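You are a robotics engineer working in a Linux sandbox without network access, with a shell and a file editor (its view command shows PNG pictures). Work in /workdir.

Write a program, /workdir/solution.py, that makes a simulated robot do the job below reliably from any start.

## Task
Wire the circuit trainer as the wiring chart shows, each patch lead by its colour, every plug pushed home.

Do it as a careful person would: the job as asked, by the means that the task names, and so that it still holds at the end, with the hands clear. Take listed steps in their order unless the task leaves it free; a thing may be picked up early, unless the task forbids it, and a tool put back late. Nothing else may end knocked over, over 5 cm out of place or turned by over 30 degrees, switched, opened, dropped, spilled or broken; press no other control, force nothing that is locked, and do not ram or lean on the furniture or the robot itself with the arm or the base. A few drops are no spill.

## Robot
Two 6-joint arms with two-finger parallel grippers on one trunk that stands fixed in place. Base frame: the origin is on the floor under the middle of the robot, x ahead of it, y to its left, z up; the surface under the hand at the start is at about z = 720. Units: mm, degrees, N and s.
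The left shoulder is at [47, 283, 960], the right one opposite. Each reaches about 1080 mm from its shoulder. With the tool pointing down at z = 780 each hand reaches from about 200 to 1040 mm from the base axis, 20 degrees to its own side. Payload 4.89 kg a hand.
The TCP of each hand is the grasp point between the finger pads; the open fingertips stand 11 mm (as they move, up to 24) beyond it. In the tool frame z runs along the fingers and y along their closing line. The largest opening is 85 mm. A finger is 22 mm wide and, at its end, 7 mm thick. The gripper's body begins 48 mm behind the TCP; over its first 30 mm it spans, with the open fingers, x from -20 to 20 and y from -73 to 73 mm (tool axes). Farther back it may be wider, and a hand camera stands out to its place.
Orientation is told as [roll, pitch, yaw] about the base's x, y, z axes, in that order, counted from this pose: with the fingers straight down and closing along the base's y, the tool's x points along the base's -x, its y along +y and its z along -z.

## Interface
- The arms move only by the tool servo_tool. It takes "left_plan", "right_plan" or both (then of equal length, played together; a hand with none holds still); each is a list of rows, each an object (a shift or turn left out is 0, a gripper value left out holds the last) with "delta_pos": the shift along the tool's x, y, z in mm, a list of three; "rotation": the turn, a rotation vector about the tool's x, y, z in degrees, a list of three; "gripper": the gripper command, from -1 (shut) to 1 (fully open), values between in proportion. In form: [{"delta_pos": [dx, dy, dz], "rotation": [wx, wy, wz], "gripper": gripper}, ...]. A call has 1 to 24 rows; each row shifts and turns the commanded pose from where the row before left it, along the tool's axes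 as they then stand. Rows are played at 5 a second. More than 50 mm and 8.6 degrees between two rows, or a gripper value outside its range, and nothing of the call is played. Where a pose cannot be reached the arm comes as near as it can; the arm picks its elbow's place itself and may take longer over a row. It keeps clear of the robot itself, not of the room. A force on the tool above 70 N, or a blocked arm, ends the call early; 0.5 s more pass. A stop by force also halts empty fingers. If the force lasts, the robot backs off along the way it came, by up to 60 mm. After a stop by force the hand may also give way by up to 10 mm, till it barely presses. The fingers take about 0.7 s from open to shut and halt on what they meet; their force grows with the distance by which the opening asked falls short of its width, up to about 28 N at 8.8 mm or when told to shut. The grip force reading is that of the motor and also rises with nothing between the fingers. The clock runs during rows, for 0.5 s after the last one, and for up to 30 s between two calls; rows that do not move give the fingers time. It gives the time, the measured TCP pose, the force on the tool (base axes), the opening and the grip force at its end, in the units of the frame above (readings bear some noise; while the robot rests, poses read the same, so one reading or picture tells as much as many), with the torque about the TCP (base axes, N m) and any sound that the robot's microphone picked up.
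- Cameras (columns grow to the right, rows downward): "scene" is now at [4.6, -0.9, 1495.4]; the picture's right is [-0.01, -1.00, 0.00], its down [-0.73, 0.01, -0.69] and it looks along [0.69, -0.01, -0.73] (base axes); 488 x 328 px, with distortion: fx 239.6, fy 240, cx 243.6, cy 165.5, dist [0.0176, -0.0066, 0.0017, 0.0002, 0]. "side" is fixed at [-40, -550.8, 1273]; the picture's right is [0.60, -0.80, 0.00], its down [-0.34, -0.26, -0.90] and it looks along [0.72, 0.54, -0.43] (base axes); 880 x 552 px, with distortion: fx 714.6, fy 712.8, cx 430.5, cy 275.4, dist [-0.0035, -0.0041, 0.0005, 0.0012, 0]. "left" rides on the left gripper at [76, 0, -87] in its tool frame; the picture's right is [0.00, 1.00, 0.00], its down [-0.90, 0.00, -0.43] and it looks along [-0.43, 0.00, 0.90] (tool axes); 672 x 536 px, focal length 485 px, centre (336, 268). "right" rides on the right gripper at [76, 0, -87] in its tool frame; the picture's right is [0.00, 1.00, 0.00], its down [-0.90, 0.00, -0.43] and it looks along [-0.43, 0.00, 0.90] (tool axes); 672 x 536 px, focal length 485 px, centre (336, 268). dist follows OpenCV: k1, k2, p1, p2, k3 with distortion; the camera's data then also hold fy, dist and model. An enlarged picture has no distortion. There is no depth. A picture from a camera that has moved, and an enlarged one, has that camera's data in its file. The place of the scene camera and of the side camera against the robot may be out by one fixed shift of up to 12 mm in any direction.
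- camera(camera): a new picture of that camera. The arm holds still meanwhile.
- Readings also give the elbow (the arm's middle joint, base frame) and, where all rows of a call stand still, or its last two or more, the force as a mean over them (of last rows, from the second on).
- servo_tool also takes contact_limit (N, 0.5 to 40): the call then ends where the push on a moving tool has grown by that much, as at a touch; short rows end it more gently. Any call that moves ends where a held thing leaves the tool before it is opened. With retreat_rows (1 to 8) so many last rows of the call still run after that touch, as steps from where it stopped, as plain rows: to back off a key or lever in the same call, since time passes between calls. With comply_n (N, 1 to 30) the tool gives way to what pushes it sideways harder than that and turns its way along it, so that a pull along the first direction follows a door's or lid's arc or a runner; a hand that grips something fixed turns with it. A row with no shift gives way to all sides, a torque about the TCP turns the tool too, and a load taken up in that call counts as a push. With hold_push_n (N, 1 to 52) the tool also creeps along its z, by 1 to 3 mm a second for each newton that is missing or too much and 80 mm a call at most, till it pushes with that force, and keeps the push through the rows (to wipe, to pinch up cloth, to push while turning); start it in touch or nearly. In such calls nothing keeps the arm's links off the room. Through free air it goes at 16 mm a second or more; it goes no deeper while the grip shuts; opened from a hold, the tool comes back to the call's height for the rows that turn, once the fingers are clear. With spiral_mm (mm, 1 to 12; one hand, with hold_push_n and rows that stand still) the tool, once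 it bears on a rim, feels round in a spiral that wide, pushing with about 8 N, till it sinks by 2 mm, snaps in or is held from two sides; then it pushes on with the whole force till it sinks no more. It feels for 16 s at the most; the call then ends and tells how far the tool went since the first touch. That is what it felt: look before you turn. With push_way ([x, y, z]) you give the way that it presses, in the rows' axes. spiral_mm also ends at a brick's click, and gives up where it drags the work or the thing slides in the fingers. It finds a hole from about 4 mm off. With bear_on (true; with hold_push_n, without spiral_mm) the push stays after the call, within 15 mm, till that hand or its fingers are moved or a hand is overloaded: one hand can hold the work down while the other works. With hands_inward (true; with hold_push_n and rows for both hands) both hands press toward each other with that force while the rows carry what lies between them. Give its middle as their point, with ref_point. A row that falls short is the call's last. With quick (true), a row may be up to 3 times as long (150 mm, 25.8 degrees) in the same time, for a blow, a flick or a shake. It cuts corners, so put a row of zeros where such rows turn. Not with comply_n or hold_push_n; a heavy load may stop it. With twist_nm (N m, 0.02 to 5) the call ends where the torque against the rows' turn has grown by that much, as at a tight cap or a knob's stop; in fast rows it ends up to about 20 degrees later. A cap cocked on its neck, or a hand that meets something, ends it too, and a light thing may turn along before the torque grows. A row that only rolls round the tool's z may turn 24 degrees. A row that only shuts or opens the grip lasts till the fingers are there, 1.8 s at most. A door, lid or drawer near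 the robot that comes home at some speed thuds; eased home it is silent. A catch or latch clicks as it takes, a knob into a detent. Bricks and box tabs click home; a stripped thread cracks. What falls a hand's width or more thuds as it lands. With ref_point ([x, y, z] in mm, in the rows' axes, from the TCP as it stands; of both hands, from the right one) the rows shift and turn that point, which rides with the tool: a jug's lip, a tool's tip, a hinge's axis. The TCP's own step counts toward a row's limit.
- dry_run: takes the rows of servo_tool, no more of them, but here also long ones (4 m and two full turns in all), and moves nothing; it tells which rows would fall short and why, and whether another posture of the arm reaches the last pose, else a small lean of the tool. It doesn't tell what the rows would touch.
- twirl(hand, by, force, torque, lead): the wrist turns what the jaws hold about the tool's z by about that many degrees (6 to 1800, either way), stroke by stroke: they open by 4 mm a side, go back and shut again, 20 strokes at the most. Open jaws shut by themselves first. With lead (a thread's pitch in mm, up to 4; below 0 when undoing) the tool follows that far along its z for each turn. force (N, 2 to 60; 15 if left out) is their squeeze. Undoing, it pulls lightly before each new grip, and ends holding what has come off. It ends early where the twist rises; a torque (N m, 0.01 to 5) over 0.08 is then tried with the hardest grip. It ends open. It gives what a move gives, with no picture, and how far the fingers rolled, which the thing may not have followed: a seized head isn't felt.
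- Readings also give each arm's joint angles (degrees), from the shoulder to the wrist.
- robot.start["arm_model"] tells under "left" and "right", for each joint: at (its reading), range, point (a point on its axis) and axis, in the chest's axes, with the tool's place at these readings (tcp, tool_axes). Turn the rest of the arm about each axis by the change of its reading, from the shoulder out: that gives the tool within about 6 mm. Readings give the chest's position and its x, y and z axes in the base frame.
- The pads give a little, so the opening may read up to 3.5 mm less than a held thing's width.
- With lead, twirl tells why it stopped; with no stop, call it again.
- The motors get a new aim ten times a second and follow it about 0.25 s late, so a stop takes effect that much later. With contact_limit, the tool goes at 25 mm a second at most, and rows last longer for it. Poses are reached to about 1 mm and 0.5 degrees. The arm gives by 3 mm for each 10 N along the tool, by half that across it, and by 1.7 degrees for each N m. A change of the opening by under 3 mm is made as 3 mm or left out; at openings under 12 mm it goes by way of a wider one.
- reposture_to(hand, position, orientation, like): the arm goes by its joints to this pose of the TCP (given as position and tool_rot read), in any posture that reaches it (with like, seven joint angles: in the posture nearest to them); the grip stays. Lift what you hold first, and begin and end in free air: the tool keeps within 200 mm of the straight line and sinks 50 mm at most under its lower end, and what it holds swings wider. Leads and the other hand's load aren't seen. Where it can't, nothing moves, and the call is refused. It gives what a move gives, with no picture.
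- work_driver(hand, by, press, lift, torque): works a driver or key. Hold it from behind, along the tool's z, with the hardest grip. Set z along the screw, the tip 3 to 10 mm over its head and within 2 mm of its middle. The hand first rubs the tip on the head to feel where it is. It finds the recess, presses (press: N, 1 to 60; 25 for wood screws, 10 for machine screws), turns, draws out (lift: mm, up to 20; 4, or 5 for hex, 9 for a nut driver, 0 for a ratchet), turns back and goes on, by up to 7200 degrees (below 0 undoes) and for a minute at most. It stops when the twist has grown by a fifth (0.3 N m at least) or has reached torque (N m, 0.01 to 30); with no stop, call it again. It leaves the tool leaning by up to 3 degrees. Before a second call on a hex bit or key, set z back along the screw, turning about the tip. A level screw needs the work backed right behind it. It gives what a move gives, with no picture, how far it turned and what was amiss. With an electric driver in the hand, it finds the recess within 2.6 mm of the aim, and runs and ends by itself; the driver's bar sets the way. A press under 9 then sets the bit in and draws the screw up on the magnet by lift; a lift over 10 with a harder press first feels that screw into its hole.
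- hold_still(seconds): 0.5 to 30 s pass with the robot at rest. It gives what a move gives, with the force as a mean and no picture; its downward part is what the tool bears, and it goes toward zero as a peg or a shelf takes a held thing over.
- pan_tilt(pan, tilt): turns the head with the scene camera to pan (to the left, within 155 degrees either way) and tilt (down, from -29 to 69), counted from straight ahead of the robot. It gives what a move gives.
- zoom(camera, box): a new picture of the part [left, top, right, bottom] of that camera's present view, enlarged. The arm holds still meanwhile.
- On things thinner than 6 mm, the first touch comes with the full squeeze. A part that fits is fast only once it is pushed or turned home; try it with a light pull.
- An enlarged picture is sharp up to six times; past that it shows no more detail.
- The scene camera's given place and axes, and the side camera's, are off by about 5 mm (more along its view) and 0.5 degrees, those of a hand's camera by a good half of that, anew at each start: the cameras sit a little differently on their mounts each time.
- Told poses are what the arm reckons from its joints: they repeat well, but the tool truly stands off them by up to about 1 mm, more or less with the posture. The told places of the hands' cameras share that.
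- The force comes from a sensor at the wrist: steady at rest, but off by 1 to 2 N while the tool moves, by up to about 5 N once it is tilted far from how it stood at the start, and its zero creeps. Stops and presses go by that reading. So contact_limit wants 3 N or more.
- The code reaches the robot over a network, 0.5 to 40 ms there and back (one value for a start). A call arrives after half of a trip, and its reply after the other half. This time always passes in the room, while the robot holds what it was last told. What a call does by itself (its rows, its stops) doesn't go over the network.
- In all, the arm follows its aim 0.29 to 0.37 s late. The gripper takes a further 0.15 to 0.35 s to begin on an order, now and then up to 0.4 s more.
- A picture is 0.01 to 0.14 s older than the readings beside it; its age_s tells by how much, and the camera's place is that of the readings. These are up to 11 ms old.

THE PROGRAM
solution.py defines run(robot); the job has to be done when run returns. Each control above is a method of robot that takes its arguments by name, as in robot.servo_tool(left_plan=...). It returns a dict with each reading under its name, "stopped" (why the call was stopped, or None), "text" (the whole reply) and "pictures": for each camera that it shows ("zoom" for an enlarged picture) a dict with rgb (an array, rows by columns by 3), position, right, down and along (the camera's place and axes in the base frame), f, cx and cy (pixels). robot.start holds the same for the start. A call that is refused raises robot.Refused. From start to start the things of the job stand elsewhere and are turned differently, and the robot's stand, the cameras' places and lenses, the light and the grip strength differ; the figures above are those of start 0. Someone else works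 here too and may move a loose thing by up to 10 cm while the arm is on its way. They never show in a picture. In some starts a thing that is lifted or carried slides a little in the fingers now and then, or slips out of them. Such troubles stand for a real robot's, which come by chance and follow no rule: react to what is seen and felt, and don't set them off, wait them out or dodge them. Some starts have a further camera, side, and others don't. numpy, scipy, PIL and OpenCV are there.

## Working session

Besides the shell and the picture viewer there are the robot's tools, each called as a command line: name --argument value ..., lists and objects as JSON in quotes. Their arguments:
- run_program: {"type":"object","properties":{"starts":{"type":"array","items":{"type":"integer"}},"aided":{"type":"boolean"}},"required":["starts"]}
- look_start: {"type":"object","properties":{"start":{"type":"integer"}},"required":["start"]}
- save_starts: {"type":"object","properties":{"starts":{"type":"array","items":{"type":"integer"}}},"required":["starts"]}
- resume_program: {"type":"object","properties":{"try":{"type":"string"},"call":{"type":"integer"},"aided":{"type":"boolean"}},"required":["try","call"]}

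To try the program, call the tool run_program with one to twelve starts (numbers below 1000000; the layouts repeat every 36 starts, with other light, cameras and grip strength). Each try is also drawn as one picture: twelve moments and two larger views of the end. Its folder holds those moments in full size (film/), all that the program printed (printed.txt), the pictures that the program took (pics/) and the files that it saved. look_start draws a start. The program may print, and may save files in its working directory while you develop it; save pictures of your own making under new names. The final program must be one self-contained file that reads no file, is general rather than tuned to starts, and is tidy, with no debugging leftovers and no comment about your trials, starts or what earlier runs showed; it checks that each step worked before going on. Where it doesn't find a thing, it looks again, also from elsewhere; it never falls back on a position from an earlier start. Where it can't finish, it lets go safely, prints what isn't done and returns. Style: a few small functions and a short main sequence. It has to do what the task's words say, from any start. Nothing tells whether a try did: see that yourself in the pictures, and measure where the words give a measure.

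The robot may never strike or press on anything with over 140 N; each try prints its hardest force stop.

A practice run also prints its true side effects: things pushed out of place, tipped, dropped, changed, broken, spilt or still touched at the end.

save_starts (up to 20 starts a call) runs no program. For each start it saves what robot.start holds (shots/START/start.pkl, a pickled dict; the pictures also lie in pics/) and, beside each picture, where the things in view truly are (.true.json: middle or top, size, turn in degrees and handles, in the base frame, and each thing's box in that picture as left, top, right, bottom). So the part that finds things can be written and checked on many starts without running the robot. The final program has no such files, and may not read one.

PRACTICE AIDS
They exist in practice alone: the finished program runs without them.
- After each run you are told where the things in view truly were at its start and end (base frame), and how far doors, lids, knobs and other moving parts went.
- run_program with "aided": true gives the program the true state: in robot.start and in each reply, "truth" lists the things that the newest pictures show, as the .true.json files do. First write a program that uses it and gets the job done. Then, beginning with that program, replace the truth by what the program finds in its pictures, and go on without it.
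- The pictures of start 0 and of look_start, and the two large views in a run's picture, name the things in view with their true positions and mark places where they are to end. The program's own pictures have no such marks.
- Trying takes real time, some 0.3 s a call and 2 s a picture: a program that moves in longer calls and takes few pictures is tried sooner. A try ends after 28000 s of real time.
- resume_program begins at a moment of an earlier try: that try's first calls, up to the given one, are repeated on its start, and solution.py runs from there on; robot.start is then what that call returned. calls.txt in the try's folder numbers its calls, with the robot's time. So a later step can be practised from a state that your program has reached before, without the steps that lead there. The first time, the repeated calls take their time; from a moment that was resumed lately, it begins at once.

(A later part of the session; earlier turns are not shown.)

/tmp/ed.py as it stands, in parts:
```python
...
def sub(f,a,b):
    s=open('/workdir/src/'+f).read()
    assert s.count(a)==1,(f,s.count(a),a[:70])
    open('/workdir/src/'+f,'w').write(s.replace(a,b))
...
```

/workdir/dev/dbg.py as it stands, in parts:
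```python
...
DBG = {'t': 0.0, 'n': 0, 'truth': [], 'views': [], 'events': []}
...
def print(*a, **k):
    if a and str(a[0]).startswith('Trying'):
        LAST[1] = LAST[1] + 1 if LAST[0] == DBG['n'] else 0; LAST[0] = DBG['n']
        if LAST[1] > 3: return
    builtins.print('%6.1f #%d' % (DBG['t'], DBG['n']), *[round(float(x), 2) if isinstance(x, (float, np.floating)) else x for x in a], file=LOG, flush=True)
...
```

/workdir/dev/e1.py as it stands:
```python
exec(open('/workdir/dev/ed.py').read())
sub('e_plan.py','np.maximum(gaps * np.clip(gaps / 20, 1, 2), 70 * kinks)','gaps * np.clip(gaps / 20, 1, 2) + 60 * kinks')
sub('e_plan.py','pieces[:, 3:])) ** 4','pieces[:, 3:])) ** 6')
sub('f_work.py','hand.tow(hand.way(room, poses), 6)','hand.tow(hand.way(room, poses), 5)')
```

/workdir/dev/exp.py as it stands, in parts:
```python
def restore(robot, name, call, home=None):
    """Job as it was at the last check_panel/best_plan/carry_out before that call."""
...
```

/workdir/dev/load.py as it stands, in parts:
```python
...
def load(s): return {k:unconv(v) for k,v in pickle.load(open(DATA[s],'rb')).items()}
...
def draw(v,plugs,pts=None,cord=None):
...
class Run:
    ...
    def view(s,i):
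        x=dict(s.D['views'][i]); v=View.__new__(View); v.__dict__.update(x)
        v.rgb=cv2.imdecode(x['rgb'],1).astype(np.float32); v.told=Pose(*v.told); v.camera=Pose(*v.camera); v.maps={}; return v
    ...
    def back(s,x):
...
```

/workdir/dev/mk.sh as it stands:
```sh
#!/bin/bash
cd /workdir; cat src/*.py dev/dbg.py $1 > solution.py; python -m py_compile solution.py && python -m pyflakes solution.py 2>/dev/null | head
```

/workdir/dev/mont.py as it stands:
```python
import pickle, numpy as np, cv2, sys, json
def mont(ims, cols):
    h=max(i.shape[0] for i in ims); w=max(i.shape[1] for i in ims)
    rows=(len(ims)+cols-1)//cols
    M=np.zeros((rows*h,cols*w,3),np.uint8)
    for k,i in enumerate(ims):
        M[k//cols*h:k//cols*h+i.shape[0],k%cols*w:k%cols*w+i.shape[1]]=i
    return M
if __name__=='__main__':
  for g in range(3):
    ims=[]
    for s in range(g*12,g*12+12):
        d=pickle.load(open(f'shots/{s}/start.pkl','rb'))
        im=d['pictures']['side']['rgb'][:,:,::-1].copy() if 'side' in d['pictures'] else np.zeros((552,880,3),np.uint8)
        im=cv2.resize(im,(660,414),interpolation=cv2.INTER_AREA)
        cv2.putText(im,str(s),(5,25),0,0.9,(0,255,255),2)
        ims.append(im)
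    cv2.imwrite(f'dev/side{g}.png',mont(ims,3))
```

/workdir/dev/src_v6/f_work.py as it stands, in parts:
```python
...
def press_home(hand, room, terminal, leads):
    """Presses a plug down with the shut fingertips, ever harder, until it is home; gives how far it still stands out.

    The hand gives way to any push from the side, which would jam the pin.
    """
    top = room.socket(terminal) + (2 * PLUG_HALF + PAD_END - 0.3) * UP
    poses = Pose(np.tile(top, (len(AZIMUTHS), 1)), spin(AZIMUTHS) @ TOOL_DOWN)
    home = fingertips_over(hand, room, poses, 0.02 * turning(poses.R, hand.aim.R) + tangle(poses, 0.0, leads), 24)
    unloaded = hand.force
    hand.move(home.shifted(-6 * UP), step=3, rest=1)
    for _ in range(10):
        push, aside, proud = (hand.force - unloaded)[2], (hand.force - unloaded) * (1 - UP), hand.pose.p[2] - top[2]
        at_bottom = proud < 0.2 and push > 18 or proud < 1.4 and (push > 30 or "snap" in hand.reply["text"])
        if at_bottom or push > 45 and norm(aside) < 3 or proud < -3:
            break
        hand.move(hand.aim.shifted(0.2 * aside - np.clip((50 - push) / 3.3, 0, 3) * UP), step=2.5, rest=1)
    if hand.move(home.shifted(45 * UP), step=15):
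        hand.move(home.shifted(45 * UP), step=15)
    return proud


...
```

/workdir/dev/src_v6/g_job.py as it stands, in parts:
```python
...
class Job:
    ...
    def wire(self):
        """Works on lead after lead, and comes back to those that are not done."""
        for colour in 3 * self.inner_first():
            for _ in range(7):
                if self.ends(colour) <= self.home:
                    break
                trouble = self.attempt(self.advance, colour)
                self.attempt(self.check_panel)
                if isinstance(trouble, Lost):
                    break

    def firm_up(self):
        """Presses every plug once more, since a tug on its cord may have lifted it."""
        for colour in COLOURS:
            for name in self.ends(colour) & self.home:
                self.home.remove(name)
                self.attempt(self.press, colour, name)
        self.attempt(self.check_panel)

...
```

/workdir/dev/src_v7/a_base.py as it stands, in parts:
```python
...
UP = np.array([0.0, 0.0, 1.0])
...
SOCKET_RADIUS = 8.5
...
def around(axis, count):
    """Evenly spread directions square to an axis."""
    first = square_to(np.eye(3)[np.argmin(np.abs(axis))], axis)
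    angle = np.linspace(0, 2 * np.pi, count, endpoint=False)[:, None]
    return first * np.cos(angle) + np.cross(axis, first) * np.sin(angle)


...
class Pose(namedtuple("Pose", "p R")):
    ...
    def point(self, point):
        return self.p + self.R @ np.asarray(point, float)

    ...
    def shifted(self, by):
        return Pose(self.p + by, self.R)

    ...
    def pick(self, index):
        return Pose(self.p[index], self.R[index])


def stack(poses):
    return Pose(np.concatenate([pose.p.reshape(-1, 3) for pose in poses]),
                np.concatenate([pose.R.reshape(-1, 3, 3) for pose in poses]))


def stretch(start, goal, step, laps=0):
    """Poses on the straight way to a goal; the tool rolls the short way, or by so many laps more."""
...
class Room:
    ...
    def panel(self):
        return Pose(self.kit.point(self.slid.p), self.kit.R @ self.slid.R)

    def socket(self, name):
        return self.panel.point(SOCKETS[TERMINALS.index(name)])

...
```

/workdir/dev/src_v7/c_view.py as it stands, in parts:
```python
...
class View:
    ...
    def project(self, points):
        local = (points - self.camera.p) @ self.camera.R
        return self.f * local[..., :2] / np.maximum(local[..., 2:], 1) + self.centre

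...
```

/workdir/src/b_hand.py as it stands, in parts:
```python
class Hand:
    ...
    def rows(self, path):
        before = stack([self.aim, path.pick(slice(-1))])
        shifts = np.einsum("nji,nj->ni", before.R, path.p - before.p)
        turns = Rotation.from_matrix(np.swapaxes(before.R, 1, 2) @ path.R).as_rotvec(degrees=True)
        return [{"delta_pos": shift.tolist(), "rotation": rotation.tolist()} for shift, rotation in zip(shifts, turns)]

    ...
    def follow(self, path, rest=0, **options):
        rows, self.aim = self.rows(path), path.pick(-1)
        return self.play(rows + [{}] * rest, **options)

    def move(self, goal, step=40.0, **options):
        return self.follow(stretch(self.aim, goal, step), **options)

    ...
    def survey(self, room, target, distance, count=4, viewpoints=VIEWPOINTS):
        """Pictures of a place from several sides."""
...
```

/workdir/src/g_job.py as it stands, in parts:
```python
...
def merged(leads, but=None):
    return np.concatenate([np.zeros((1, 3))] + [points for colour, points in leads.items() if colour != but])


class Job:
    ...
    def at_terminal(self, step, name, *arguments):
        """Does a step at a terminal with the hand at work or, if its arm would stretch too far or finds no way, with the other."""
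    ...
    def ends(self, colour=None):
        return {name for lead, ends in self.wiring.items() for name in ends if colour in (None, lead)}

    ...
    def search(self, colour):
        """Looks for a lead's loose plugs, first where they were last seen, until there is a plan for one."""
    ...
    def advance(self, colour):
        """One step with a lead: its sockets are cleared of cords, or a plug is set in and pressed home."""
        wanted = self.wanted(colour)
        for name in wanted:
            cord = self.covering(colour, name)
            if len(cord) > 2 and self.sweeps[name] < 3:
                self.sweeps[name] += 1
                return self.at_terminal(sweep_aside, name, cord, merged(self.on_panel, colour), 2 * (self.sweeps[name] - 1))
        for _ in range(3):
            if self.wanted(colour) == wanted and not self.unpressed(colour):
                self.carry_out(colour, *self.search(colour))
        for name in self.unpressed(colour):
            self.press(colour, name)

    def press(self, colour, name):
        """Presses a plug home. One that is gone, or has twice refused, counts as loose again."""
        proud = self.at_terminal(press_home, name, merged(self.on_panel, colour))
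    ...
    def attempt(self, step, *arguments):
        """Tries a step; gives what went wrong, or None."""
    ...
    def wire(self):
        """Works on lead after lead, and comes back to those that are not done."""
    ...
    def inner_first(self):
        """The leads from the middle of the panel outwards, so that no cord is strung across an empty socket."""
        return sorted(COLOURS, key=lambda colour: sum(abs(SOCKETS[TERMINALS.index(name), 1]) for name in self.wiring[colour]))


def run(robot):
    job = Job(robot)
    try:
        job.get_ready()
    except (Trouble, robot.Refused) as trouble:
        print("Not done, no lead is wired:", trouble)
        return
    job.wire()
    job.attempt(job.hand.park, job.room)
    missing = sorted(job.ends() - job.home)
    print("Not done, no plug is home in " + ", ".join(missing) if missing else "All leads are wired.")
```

```bash
cd /workdir; grep -n "passed its limit" -B14 -A8 runs/041_start94/dbg.txt | grep -v stand| cut -c1-150; grep -n "steps farther" -B8 -A3 runs/041_*/dbg.txt | grep -v stand | cut -c1-170; grep -n "pecks 37" -B8 -A3 runs/041_start92/dbg.txt | cut -c1-150; grep -n thud -B6 -A3 runs/041_start92/dbg.txt | cut -c1-150
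cat > dev/exp1.py <<'E'
def body(robot):
    job, plan = restore(robot, '041_start98', 662)
    room = job.room
    def show():
        job.hand.survey(room, room.panel.point([-5, 0, 0]), 370, 1)
        for t in DBG['truth']:
            if 'plug' in t['name']: print(t['name'], t['centre'], t['size'])
    show()
    print(job.at_terminal(press_home, 'A2', merged(job.on_panel, 'blue')))
    show()
E
dev/mk.sh "dev/exp.py dev/exp1.py"
```

```text
177-1044.3 #674 e180 PANEL v133 home 14 95 96 A1 A2 L N  PROUD 13  
178-1048.4 #675       force [ 1.1  0.5 -0.8] z 194.9 w 0.0
179-1067.0 #678       force [-2.9 -0.6 17.8] z 1.4 w 0.0
180-1068.2 #679       force [-4.1 -0.6 22.5] z 1.0 w 0.0
181-1069.4 #680       force [-4.9 -0.8 27. ] z 0.7 w 0.0
182-1070.7 #681       force [-2.3 -1.  35.6] z 1.0 w 0.0
183-1071.9 #682       force [-3.9 -1.2 41.9] z 1.1 w 0.0
184:1072.9 #683   STOP stopped in row 3 (right hand): the force on the tool passed its limit at 88 N (the readings are from after the stop); the comma
185-1075.4 #685       force [-2.8 -1.3 14.3] z 0.3 w 0.0
186-1076.6 #686       force [-4.6 -2.  21. ] z 0.2 w 0.0
187-1077.9 #687       force [-3.8 -0.8 26.8] z 0.1 w 0.0
188-1079.1 #688       force [-3.4 -1.1 33.3] z -0.3 w 0.0
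189-1080.3 #689       force [-3.5 -1.2 37.8] z -0.4 w 0.0
190-1081.6 #690       force [-4.9 -2.2 44.7] z -0.4 w 0.0
runs/041_start96/dbg.txt-221-1339.2 #865       force [-0.1 -0.8  1.6] z -77.8 w 2.8
runs/041_start96/dbg.txt-222-1369.6 #877   laid at -35,-241,-16 tilt 0
runs/041_start96/dbg.txt-223-1390.3 #894 e225 blue v154+4 @-105,-270 -84,-203,-37 pin -8,6,-0 s0.71 
runs/041_start96/dbg.txt-224-1390.3 #895 e227 PLAN r blue -84,-203,-37 -> N lean 45 cost 4.1/3.7 tilt 42
runs/041_start96/dbg.txt-225-1396.8 #899     look e228 v158 [-0.2  0.1  0.2] ang 1 s0.85 
runs/041_start96/dbg.txt-226-1401.8 #901       force [-0.3 -0.1  0.7] z -75.2 w 12.8
runs/041_start96/dbg.txt-227-1420.8 #906   UNHOOK at -78,29,114 F -0,-4,0 anchor -62,-125,0
runs/041_start96/dbg.txt-228-1432.6 #910     drift [0.8 2.  2.2]
runs/041_start96/dbg.txt:229:1432.6 #910 Trying again: row 1 steps farther than a row can; nothing moved
32- 251.1 #175 e38 blue v36+4 @-81,266 
33- 251.1 #175 e39 black v36+4 @-81,266 -70,98,56 pin 2,-8,-5 s0.40 
34- 261.4 #185 e41 black v36+7 @-70,98 100,234,-33 pin -10,1,-1 s0.49 
35- 261.4 #186 e43 PLAN l black 100,234,-33 -> 13 lean 59 cost 5.1/2.9 tilt 24
36- 267.6 #190     look e44 v43 [0.8 0.3 0.3] ang 1 s0.85 
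37- 272.5 #192       force [1.4 1.5 0.7] z -74.3 w 12.8
38- 296.7 #199     look e45 v44 [ 0.8 -0.2  0.6] ang 0 s0.85 
39- 490.9 #305     drift [ 2.2 -1.7  0.5]
40: 503.8 #311   set in 13 pecks 37 at -5.2 -0.3 depth 6.5 boot -9,-5,-0
41- 511.6 #315       force [-1.3 -3.5 -2. ] z 56.0 w 0.0
42- 520.3 #318       force [-4.   4.7 26.8] z 6.9 w 0.0
43- 521.6 #319       force [-2.6  2.9 32.4] z 6.8 w 0.0
176-1230.3 #758 e173 PANEL v123 home 13 14 95 96 A1 A2 L    
177-1245.8 #772 e182 blue v127+4 @86,-278 86,-180,-31 pin 8,-5,4 s0.73 
178-1245.8 #773 e184 PLAN r blue 86,-180,-31 -> None lean 120 cost 14.7/6.7 tilt 27
179-1254.3 #777     look e185 v131 [0.5 0.4 0.3] ang 5 s0.88 
180-1259.3 #779       force [-0.8 -0.4  0.8] z -65.7 w 12.8
181-1290.9 #793   laid at -45,-352,-11 tilt 57
182:1304.1 #799   heard : thud
183-1311.6 #810 e187 blue v132+4 @-57,-357 -92,-313,-37 pin -10,-3,0 s0.88 
184-1311.6 #811 e189 PLAN r blue -92,-313,-37 -> N lean 44 cost 10.6/10.2 tilt 45
185-1317.6 #815     look e190 v136 [-0.3  0.2  0.1] ang 1 s0.97 
```

resume_program --try "041_start98" --call 662 --aided true

```text
start 98: the program ran to its end; ended at 1010 s after 17 calls; force stops 0; side effects: none; picture: runs/042_start98/film.png
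truly, at the start (base frame, mm): red patch lead middle [469.0, 294.0, 735.0]; red patch plug middle [550.0, 354.0, 735.0], turned 7.0 degrees; red patch plug middle [580.0, 276.0, 757.0], turned -92.0 degrees; black patch lead middle [703.0, 171.0, 766.0]; black patch plug middle [623.0, 215.0, 735.0], turned -27.0 degrees; black patch plug middle [643.0, 135.0, 730.0], turned 5.0 degrees; yellow patch lead middle [531.0, -249.0, 752.0]; yellow patch plug middle [602.0, -213.0, 735.0], turned 42.0 degrees; yellow patch plug middle [603.0, -258.0, 735.0], turned -88.0 degrees; blue patch lead middle [450.0, -343.0, 734.0]; blue patch plug middle [558.0, -304.0, 757.0], turned -92.0 degrees; blue patch plug middle [481.0, -462.0, 726.0], turned -139.0 degrees; wiring chart middle [796.0, 12.0, 853.0], turned -91.0 degrees; circuit trainer middle [514.0, -12.0, 778.0], turned -92.0 degrees; trainer kit board middle [459.0, -10.0, 733.0], turned -92.0 degrees
truly, at the end (base frame, mm): red patch lead middle [427.0, 121.0, 769.0]; red patch plug middle [499.0, 44.0, 783.0], turned -107.0 degrees; red patch plug middle [501.0, 114.0, 784.0], turned -148.0 degrees; black patch lead middle [434.0, 40.0, 767.0]; black patch plug middle [494.0, -71.0, 783.0], turned -88.0 degrees; black patch plug middle [455.0, 45.0, 783.0], turned -98.0 degrees; yellow patch lead middle [462.0, -124.0, 791.0]; yellow patch plug middle [492.0, -136.0, 783.0], turned -85.0 degrees; yellow patch plug middle [450.0, -69.0, 784.0], turned -95.0 degrees; blue patch lead middle [455.0, -32.0, 784.0]; blue patch plug middle [457.0, 115.0, 783.0], turned -106.0 degrees; blue patch plug middle [448.0, -135.0, 783.0], turned -178.0 degrees; circuit trainer middle [514.0, -12.0, 778.0], turned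 -92.0 degrees; trainer kit board middle [459.0, -10.0, 733.0], turned -92.0 degrees; wiring chart middle [796.0, 12.0, 853.0], turned -91.0 degrees
```

```bash
cd /workdir; cat runs/042_start98/dbg.txt | cut -c1-150
```

```text
 979.4 #665 red patch plug [498.0, 44.0, 783.0] [13.0, 13.0, 48.0]
 979.4 #665 red patch plug [501.0, 114.0, 784.0] [13.0, 13.0, 48.0]
 979.4 #665 black patch plug [494.0, -71.0, 783.0] [13.0, 13.0, 48.0]
 979.4 #665 black patch plug [454.0, 45.0, 783.0] [13.0, 13.0, 48.0]
 979.4 #665 yellow patch plug [492.0, -136.0, 783.0] [13.0, 13.0, 48.0]
 979.4 #665 yellow patch plug [450.0, -69.0, 784.0] [13.0, 13.0, 48.0]
 979.4 #665 blue patch plug [457.0, 115.0, 783.0] [13.0, 13.0, 48.0]
 979.4 #665 blue patch plug [448.0, -135.0, 786.0] [13.0, 13.0, 48.0]
 981.4 #666       force [ 0.2  0.1 -0.1] z 197.2 w 0.0
 998.8 #669       force [-4.6  0.5 23.1] z 2.5 w 0.0
1000.0 #670       force [-1.7  0.  26.5] z 1.8 w 0.0
1001.2 #671       force [-2.6 -0.8 32.1] z 0.1 w 0.0
1002.4 #672       force [-3.3 -0.7 37.8] z -0.0 w 0.0
1003.6 #673       force [-3.2 -1.8 45.6] z -0.4 w 0.0
1004.6 #674       force [-2.8  0.4 47.7] z -0.4 w 0.0
1006.2 #675 -0.41
1010.1 #679 red patch plug [499.0, 44.0, 783.0] [13.0, 13.0, 48.0]
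1010.1 #679 red patch plug [501.0, 114.0, 784.0] [13.0, 13.0, 48.0]
1010.1 #679 black patch plug [494.0, -71.0, 783.0] [13.0, 13.0, 48.0]
1010.1 #679 black patch plug [455.0, 45.0, 783.0] [13.0, 13.0, 48.0]
1010.1 #679 yellow patch plug [492.0, -136.0, 783.0] [13.0, 13.0, 48.0]
1010.1 #679 yellow patch plug [450.0, -69.0, 784.0] [13.0, 13.0, 48.0]
1010.1 #679 blue patch plug [457.0, 115.0, 783.0] [13.0, 13.0, 48.0]
1010.1 #679 blue patch plug [448.0, -135.0, 783.0] [13.0, 13.0, 48.0]
```

```bash
cd /workdir; python - <<'E'
import glob,re,collections,numpy as np
for d in sorted(glob.glob('runs/03[59]_*')+glob.glob('runs/026_*')+glob.glob('runs/020_*')):
    L=open(d+'/dbg.txt').read().split('\n')
    k=[i for i,l in enumerate(L) if 'PANEL' in l and 'home 13 14 95 96 A1 A2 L N' in l]
    if not k: continue
    seqs=[];last=-9
    for l in L[k[0]:]:
        m=re.search(r'#(\d+) +force \[(.*)\] z (\S+) w (\S+)',l)
        if m and float(m.group(3))<20:
            n=int(m.group(1))
            if n-last>2: seqs.append([])
            seqs[-1].append((round(float(m.group(2).split()[2])),float(m.group(3)))); last=n
    big=[s for s in seqs if s[0][1]-s[-1][1]>0.7]
    if big: print(d[5:],big)
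E
```

```text
020_start57 [[(14, 1.3), (21, -0.4)]]
026_start61 [[(14, 1.0), (18, -0.6)]]
026_start66 [[(14, 1.1), (24, 0.7), (31, -0.4)]]
026_start67 [[(13, 1.0), (21, 0.9), (29, 0.8), (37, 0.3), (45, 0.3), (49, 0.2)]]
026_start69 [[(14, 0.7), (18, -0.8)]]
035_start107 [[(14, 1.6), (19, 0.7), (26, 0.9), (29, 0.8), (32, -0.3)]]
035_start73 [[(12, 0.0), (19, -0.8)]]
035_start74 [[(15, 0.6), (22, -0.4)]]
035_start99 [[(12, 0.8), (17, 0.1), (23, 0.1)], [(13, 1.1), (17, -0.2), (23, -0.3)], [(16, 0.9), (20, -0.2)]]
039_start113 [[(13, 0.5), (16, -0.3), (22, -0.3)], [(15, 1.3), (16, -0.1), (22, -0.1)]]
039_start124 [[(16, 1.7), (18, 0.0), (24, -0.1)]]
039_start143 [[(17, 1.6), (22, 1.2), (28, 0.9), (30, -0.2)]]
039_start79 [[(14, 0.8), (16, -0.5), (21, -0.6)]]
039_start84 [[(17, 2.3), (20, 1.6), (25, 1.5), (30, 1.4), (33, 0.0)], [(14, 1.3), (19, 0.1)]]
039_start85 [[(15, 0.7), (20, 0.9), (24, 0.3), (29, -0.6)]]
```

```bash
cd /workdir; python - <<'E'
import glob,re,collections,numpy as np,pickle
W={'red':('L','95'),'black':('13','96'),'yellow':('A1','14'),'blue':('N','A2')}
fin=[]
for d in sorted(glob.glob('runs/03[59]_*')+glob.glob('runs/026_*')):
    L=open(d+'/dbg.txt').read().split('\n')
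    k=[i for i,l in enumerate(L) if 'PANEL' in l and 'home 13 14 95 96 A1 A2 L N' in l]
    if not k: continue
    first={};order=[];cur=None
    for l in L[:k[0]]:
        m=re.search(r'set in (\w+)',l)
        if m: cur=m.group(1); order.append(cur)
        if 'PANEL' in l: cur=None
        m=re.search(r'#(\d+) +force \[(.*)\] z (\S+) w (\S+)',l)
        if m and cur and -3<float(m.group(3))<20: first[cur]=(round(float(m.group(2).split()[2])),float(m.group(3)))
    seqs=[];last=-9
    for l in L[k[0]:]:
        m=re.search(r'#(\d+) +force \[(.*)\] z (\S+) w (\S+)',l)
        if m and float(m.group(3))<20:
            n=int(m.group(1))
            if n-last>2: seqs.append([])
            seqs[-1].append((round(float(m.group(2).split()[2])),float(m.group(3)))); last=n
    fin+=[s[-1] for s in seqs]
    for i,s in enumerate(seqs):
        if s[0][1]-s[-1][1]>0.7 and len(seqs)==8:
            c=list(W)[i//2]; e=sorted(W[c],key=lambda n:-order[::-1].index(n))
            print(d[5:],c,s[0],s[-1],'first presses',[(n,first.get(n)) for n in e])
fin=np.array(fin); print(np.percentile(fin[:,1],[0,2,10,50,90,98,100])); print(fin[fin[:,1]>0.5])
E
```

```text
026_start61 black (14, 1.0) (18, -0.6) first presses [('96', (20, -0.9)), ('13', (18, -0.7))]
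026_start66 black (14, 1.1) (31, -0.4) first presses [('96', (21, -0.8)), ('13', (28, -0.8))]
026_start67 red (13, 1.0) (49, 0.2) first presses [('L', (25, -0.3)), ('95', (23, -0.3))]
026_start69 red (14, 0.7) (18, -0.8) first presses [('L', (51, 0.1)), ('95', (30, -0.9))]
035_start73 yellow (12, 0.0) (19, -0.8) first presses [('14', (12, 0.6)), ('A1', (22, 0.0))]
035_start74 yellow (15, 0.6) (22, -0.4) first presses [('14', (15, -0.3)), ('A1', (16, 0.5))]
035_start99 red (12, 0.8) (23, 0.1) first presses [('L', (15, 1.2)), ('95', (15, 0.9))]
035_start99 red (13, 1.1) (23, -0.3) first presses [('L', (15, 1.2)), ('95', (15, 0.9))]
035_start99 yellow (16, 0.9) (20, -0.2) first presses [('A1', (21, 0.3)), ('14', (16, 1.1))]
039_start113 black (13, 0.5) (22, -0.3) first presses [('96', (12, -0.3)), ('13', (21, -0.2))]
039_start113 yellow (15, 1.3) (22, -0.1) first presses [('14', (27, 0.8)), ('A1', (19, -0.1))]
039_start124 yellow (16, 1.7) (24, -0.1) first presses [('A1', (19, -0.1)), ('14', (13, 0.0))]
039_start143 yellow (17, 1.6) (30, -0.2) first presses [('14', (15, -0.1)), ('A1', (19, -0.1))]
039_start79 black (14, 0.8) (21, -0.6) first presses [('96', (15, 0.8)), ('13', (18, -0.5))]
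039_start84 red (17, 2.3) (33, 0.0) first presses [('L', (12, -0.6)), ('95', (34, 0.8))]
039_start84 blue (14, 1.3) (19, 0.1) first presses [('A2', (15, 0.1)), ('N', (16, 1.1))]
039_start85 black (15, 0.7) (29, -0.6) first presses [('96', (23, -0.5)), ('13', (21, -0.6))]
[-1.8 -1.1 -0.8 -0.4  0.1  0.3  0.7]
[[39.   0.7]]
```

```bash
cd /workdir; cp dev/src_v6/*.py src/; python - <<'E'
exec(open('/workdir/dev/ed.py').read())
sub('f_work.py','''    unloaded = hand.force
    hand.move(home.shifted(-6 * UP), step=3, rest=1)
    for _ in range(10):''','''    unloaded, near = hand.force, home.shifted(9 * UP)
    hand.follow(stack([stretch(hand.aim, near, 3), stretch(near, home.shifted(-6 * UP), 1.0)]), rest=1)
    for _ in range(12):''')
sub('f_work.py','''        at_bottom = proud < 0.2 and push > 18 or proud < 1.4 and (push > 30 or "snap" in hand.reply["text"])
''','''        at_bottom = proud < 1.8 and push > 18 + 14 * max(proud, 0)
''')
sub('b_hand.py','''        rows, self.aim = self.rows(path), path.pick(-1)
''','''        path = stack([stretch(self.aim, path.pick(0), 48), path.pick(slice(1, None))])
        rows, self.aim = self.rows(path), path.pick(-1)
''')
sub('g_job.py','''    job.wire()
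    job.firm_up()
    job.wire()
    job.attempt(job.hand.park, job.room)
    missing = sorted(job.ends() - job.home)
''','''    for _ in range(3):
        job.wire()
        job.firm_up()
        missing = sorted(job.ends() - job.home)
        if not missing:
            break
    job.attempt(job.hand.park, job.room)
''')
sub('g_job.py','3 * self.inner_first()','2 * self.inner_first()')
E
dev/lg.sh runs/041_start96 | sed -n 1,200p | grep -v " e[0-9]* \(red\|blue\|yellow\|black\) v" | cut -c1-120
```

```text
63 #56 e0 PANEL v14 home    
78 #71 e14 PLAN l black 154,204,-47 -> 96 lean 29 cost 6.2/4.5 tilt 60
126 #88   set in 96 pecks 1 at 0.5 -0.5 depth 13.5 boot -10,1,0
142 #103 e19 PANEL v24 home 96    
162 #126 e34 PLAN l black 77,177,-37 -> None slack 29 cost 11.9/3.9 tilt 28
205 #145   laid at -60,233,7 tilt 29
223 #162 e40 PLAN l black -55,212,-37 -> 13 lean 45 cost 4.7/3.8 tilt 47
411 #271   laid at -160,-114,-11 tilt 44
417 #274 Trying again: the pin did not find socket 13
432 #289 e45 PANEL v41 home 96    
448 #304 e58 PLAN r black -160,-71,-32 -> 13 lean 14 cost 2.2/1.4 tilt 55
490 #321   set in 13 pecks 1 at -0.2 0.2 depth 10.2 boot -5,8,-0
521 #343 e63 PANEL v51 home 13 96    
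536 #358 e76 PLAN l red 56,289,-10 -> L lean 0 cost 3.4/0.7 tilt 0
583 #379   set in L pecks 1 at 1.0 -0.6 depth 10.8 boot -4,9,0
612 #401 e81 PANEL v61 home 13 96 L    
626 #414 e94 PLAN l red 41,383,-46 -> None lean -150 cost 15.2/7.2 tilt 63
655 #425   laid at -26,351,-18 tilt 58
672 #442 e101 PLAN l red -35,319,-34 -> 95 lean 29 cost 3.9/2.8 tilt 48
726 #466   set in 95 pecks 3 at 2.3 -0.4 depth 7.6 boot 2,10,0
753 #487 e106 PANEL v76 home 13 95 96 L    
777 #514 e121 PLAN r yellow 26,-252,-37 -> None slack 10 cost 11.4/3.4 tilt 7
810 #528   laid at -62,-312,-16 tilt 8
828 #545 e125 PLAN r yellow -64,-332,-37 -> A1 lean 45 cost 5.2/3.7 tilt 46
869 #563   set in A1 pecks 1 at 0.5 0.1 depth 9.0 boot -6,-8,-0
900 #585 e130 PANEL v94 home 13 95 96 A1 L   cov A2:4 
929 #622 e145 PLAN r yellow 76,-211,-36 -> None slack 62 cost 13.0/5.0 tilt 37
963 #633   laid at -94,-226,-12 tilt 37
980 #650 e149 PLAN r yellow -111,-206,-36 -> 14 lean 29 cost 2.8/1.7 tilt 60
983 #652 Trying again: there is no clear way for the right hand
994 #665 e150 PANEL v114 home 13 95 96 A1 L   cov A2:6 
1005 #678 e161 PLAN r yellow -111,-206,-36 -> 14 lean 59 cost 5.0/3.7 tilt 28
1050 #698   set in 14 pecks 1 at 0.2 -0.1 depth 14.1 boot -6,8,-0
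1066 #713 e166 PANEL v124 home 13 14 95 96 A1 L   cov A2:34 
1066 #713 e175 SWEEP A2
1108 #732 e176 PANEL v128 home 13 14 95 96 A1 L   cov A2:4 
1108 #732 e185 SWEEP A2
1152 #751 e186 PANEL v132 home 13 14 95 96 A1 L   cov A2:5 
1152 #751 e195 SWEEP A2
1195 #770 e196 PANEL v136 home 13 14 95 96 A1 L   cov A2:6 
1206 #783 e207 PLAN r blue 54,-290,-10 -> A2 lean 15 cost 6.9/0.8 tilt 15
1283 #823   set in A2 pecks 8 at 1.7 0.3 depth 9.8 boot -10,3,0
1314 #846 e212 PANEL v146 home 13 14 95 96 A1 A2 L    
1326 #859 e223 PLAN r blue 82,-348,-37 -> None slack 93 cost 15.7/7.7 tilt 0
1369 #877   laid at -35,-241,-16 tilt 0
1390 #895 e227 PLAN r blue -84,-203,-37 -> N lean 45 cost 4.1/3.7 tilt 42
1420 #906   UNHOOK at -78,29,114 F -0,-4,0 anchor -62,-125,0
1432 #910 Trying again: row 1 steps farther than a row can; nothing moved
1452 #927 e230 PANEL v159 home 13 14 95 96 A1 A2 L    
1464 #940 e241 PLAN r blue 7,-160,8 -> N lean 59 cost 14.1/13.7 tilt 53
1478 #947 Trying again: the fingers did not close on the plug
1496 #962 e243 PANEL v168 home 13 14 95 96 A1 A2 L    
1508 #975 e254 PLAN r blue 2,-168,6 -> None slack 54 cost 22.9/9.9 tilt 60
1539 #985   laid at -94,-290,-12 tilt 58
1557 #1002 e258 PLAN r blue -35,-245,-37 -> N lean 30 cost 8.1/7.6 tilt 59
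1611 #1021   set in N pecks 1 at 1.0 0.5 depth 14.0 boot -9,3,-0
1627 #1036 e263 PANEL v182 home 13 14 95 96 A1 A2 L N    
1633 #1038 All leads are wired.
1633 #1038 real 2773 cpu 86
```

```bash
cd /workdir; grep -n "e40 PLAN" -A12 runs/041_start96/dbg.txt | cut -c1-130; grep "set in" runs/041_start98/dbg.txt; ls dev/*.py; python - <<'E'
exec(open('/workdir/dev/load.py').read())
ims=[]
for name,lo,hi in (('041_start96',162,200),('041_start92',186,200)):
    R=Run(name)
    for e in R.events:
        if e['name']=='look_again' and lo<=e['n']<=hi:
            v=R.view(e['v']); p=R.back(e['out']); room=R.back(e['args'][1])
            im=draw(v,[p])
            for q in v.project(room.socket('13')+SOCKET_RADIUS*around(UP,30)): cv2.circle(im,tuple(q.round().astype(int)),1,(0,0,255),-1)
            ims.append(cv2.resize(im,(480,480)))
show(ims,4,0.8)
E
```

```text
32: 223.7 #162 e40 PLAN l black -55,212,-37 -> 13 lean 45 cost 4.7/3.8 tilt 47
33- 230.3 #166     look e41 v39 [-0.2 -0.2  0.1] ang 1 s0.80 
34- 235.3 #168       force [ 0.7 -0.6  3.1] z -76.4 w 12.8
35- 258.2 #176     look e42 v40 [-1.8 -0.3 -1.8] ang 0 s0.51 
36- 411.1 #271   laid at -160,-114,-11 tilt 44
37- 417.1 #274 Trying again: the pin did not find socket 13
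38- 432.7 #289       stand 96 fill 1.00 s0.73 [ 0.3 -0.1 -2.5]
39- 432.7 #289       stand N fill 0.24 s0.45 [ 0.4  1.1 -3.2]
40- 432.7 #289 e45 PANEL v41 home 96    
41- 444.0 #296     drift [1.1 0.5 1. ]
42- 448.4 #303 e54 blue v45+4 @-160,-115 
43- 448.4 #303 e55 yellow v45+4 @-160,-115 6,-240,-18 pin 4,-8,-5 s0.46 
44- 448.4 #303 e56 black v45+4 @-160,-115 -160,-71,-32 pin 4,9,-3 s0.66 
 163.1 #122   set in 96 pecks 7 at 1.9 -0.8 depth 14.2 boot -9,5,-0
 281.7 #204   set in 13 pecks 10 at 0.5 -1.1 depth 13.0 boot -10,1,-0
 365.8 #264   set in L pecks 2 at 0.4 -1.6 depth 11.3 boot -6,8,0
 512.5 #357   set in 95 pecks 3 at 1.6 -0.9 depth 12.4 boot -8,6,-0
 627.8 #438   set in 14 pecks 6 at -1.1 -0.1 depth 9.4 boot -10,-2,-0
 776.9 #536   set in A1 pecks 6 at -0.9 -0.6 depth 13.6 boot -2,-10,0
 851.2 #581   set in A2 pecks 1 at 0.7 0.2 depth 9.7 boot -0,10,-0
 947.2 #639   set in N pecks 1 at 0.6 -0.3 depth 10.6 boot -10,3,0
dev/ba.py
dev/dbg.py
dev/e1.py
dev/ed.py
dev/ev_plug.py
dev/exp.py
dev/exp1.py
dev/geo.py
dev/geo2.py
dev/kin.py
dev/lib0.py
dev/lib1.py
dev/load.py
dev/mont.py
dev/run_data.py
dev/showlog.py
dev/stat.py
dev/t1.py
dev/t_chart.py
dev/t_end.py
dev/t_ev.py
dev/t_g.py
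dev/t_hull.py
dev/t_kit.py
dev/t_look.py
dev/t_p.py
dev/t_plan.py
dev/t_q.py
dev/t_room.py
dev/t_v.py
dev/t_x.py
dev/x1.py
```

View /workdir/dev/a.png

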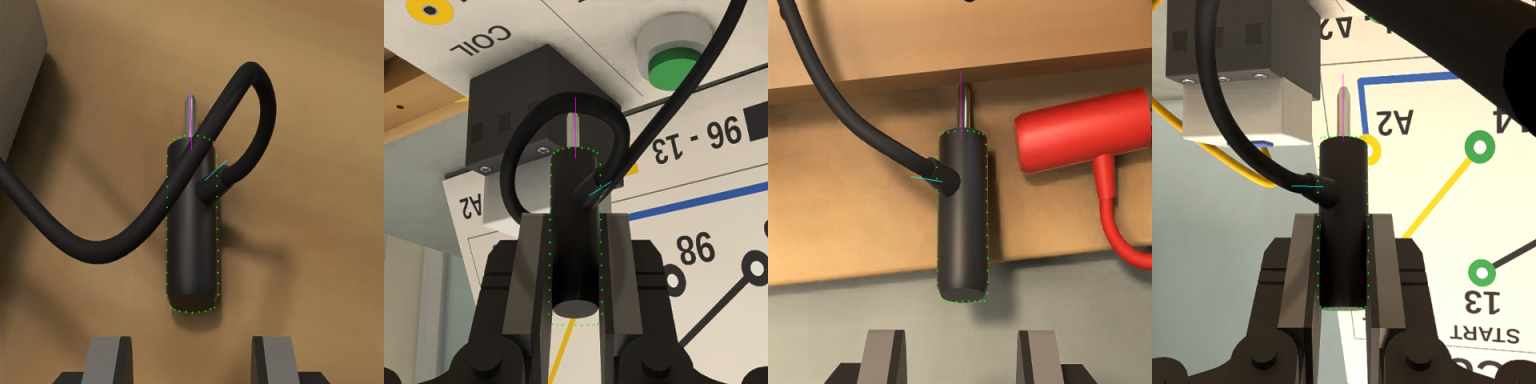

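```bash
cd /workdir; dev/mk.sh; rm -r dev/src_v7; cp -r src dev/src_v7; diff -r dev/src_v6 src
```

```text
diff -r dev/src_v6/b_hand.py src/b_hand.py
54a55
>         path = stack([stretch(self.aim, path.pick(0), 48), path.pick(slice(1, None))])
diff -r dev/src_v6/f_work.py src/f_work.py
169,171c169,171
<     unloaded = hand.force
<     hand.move(home.shifted(-6 * UP), step=3, rest=1)
<     for _ in range(10):
---
>     unloaded, near = hand.force, home.shifted(9 * UP)
>     hand.follow(stack([stretch(hand.aim, near, 3), stretch(near, home.shifted(-6 * UP), 1.0)]), rest=1)
>     for _ in range(12):
173c173
<         at_bottom = proud < 0.2 and push > 18 or proud < 1.4 and (push > 30 or "snap" in hand.reply["text"])
---
>         at_bottom = proud < 1.8 and push > 18 + 14 * max(proud, 0)
diff -r dev/src_v6/g_job.py src/g_job.py
271c271
<         for colour in 3 * self.inner_first():
---
>         for colour in 2 * self.inner_first():
300,302c300,305
<     job.wire()
<     job.firm_up()
<     job.wire()
---
>     for _ in range(3):
>         job.wire()
>         job.firm_up()
>         missing = sorted(job.ends() - job.home)
>         if not missing:
>             break
304d306
<     missing = sorted(job.ends() - job.home)
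```

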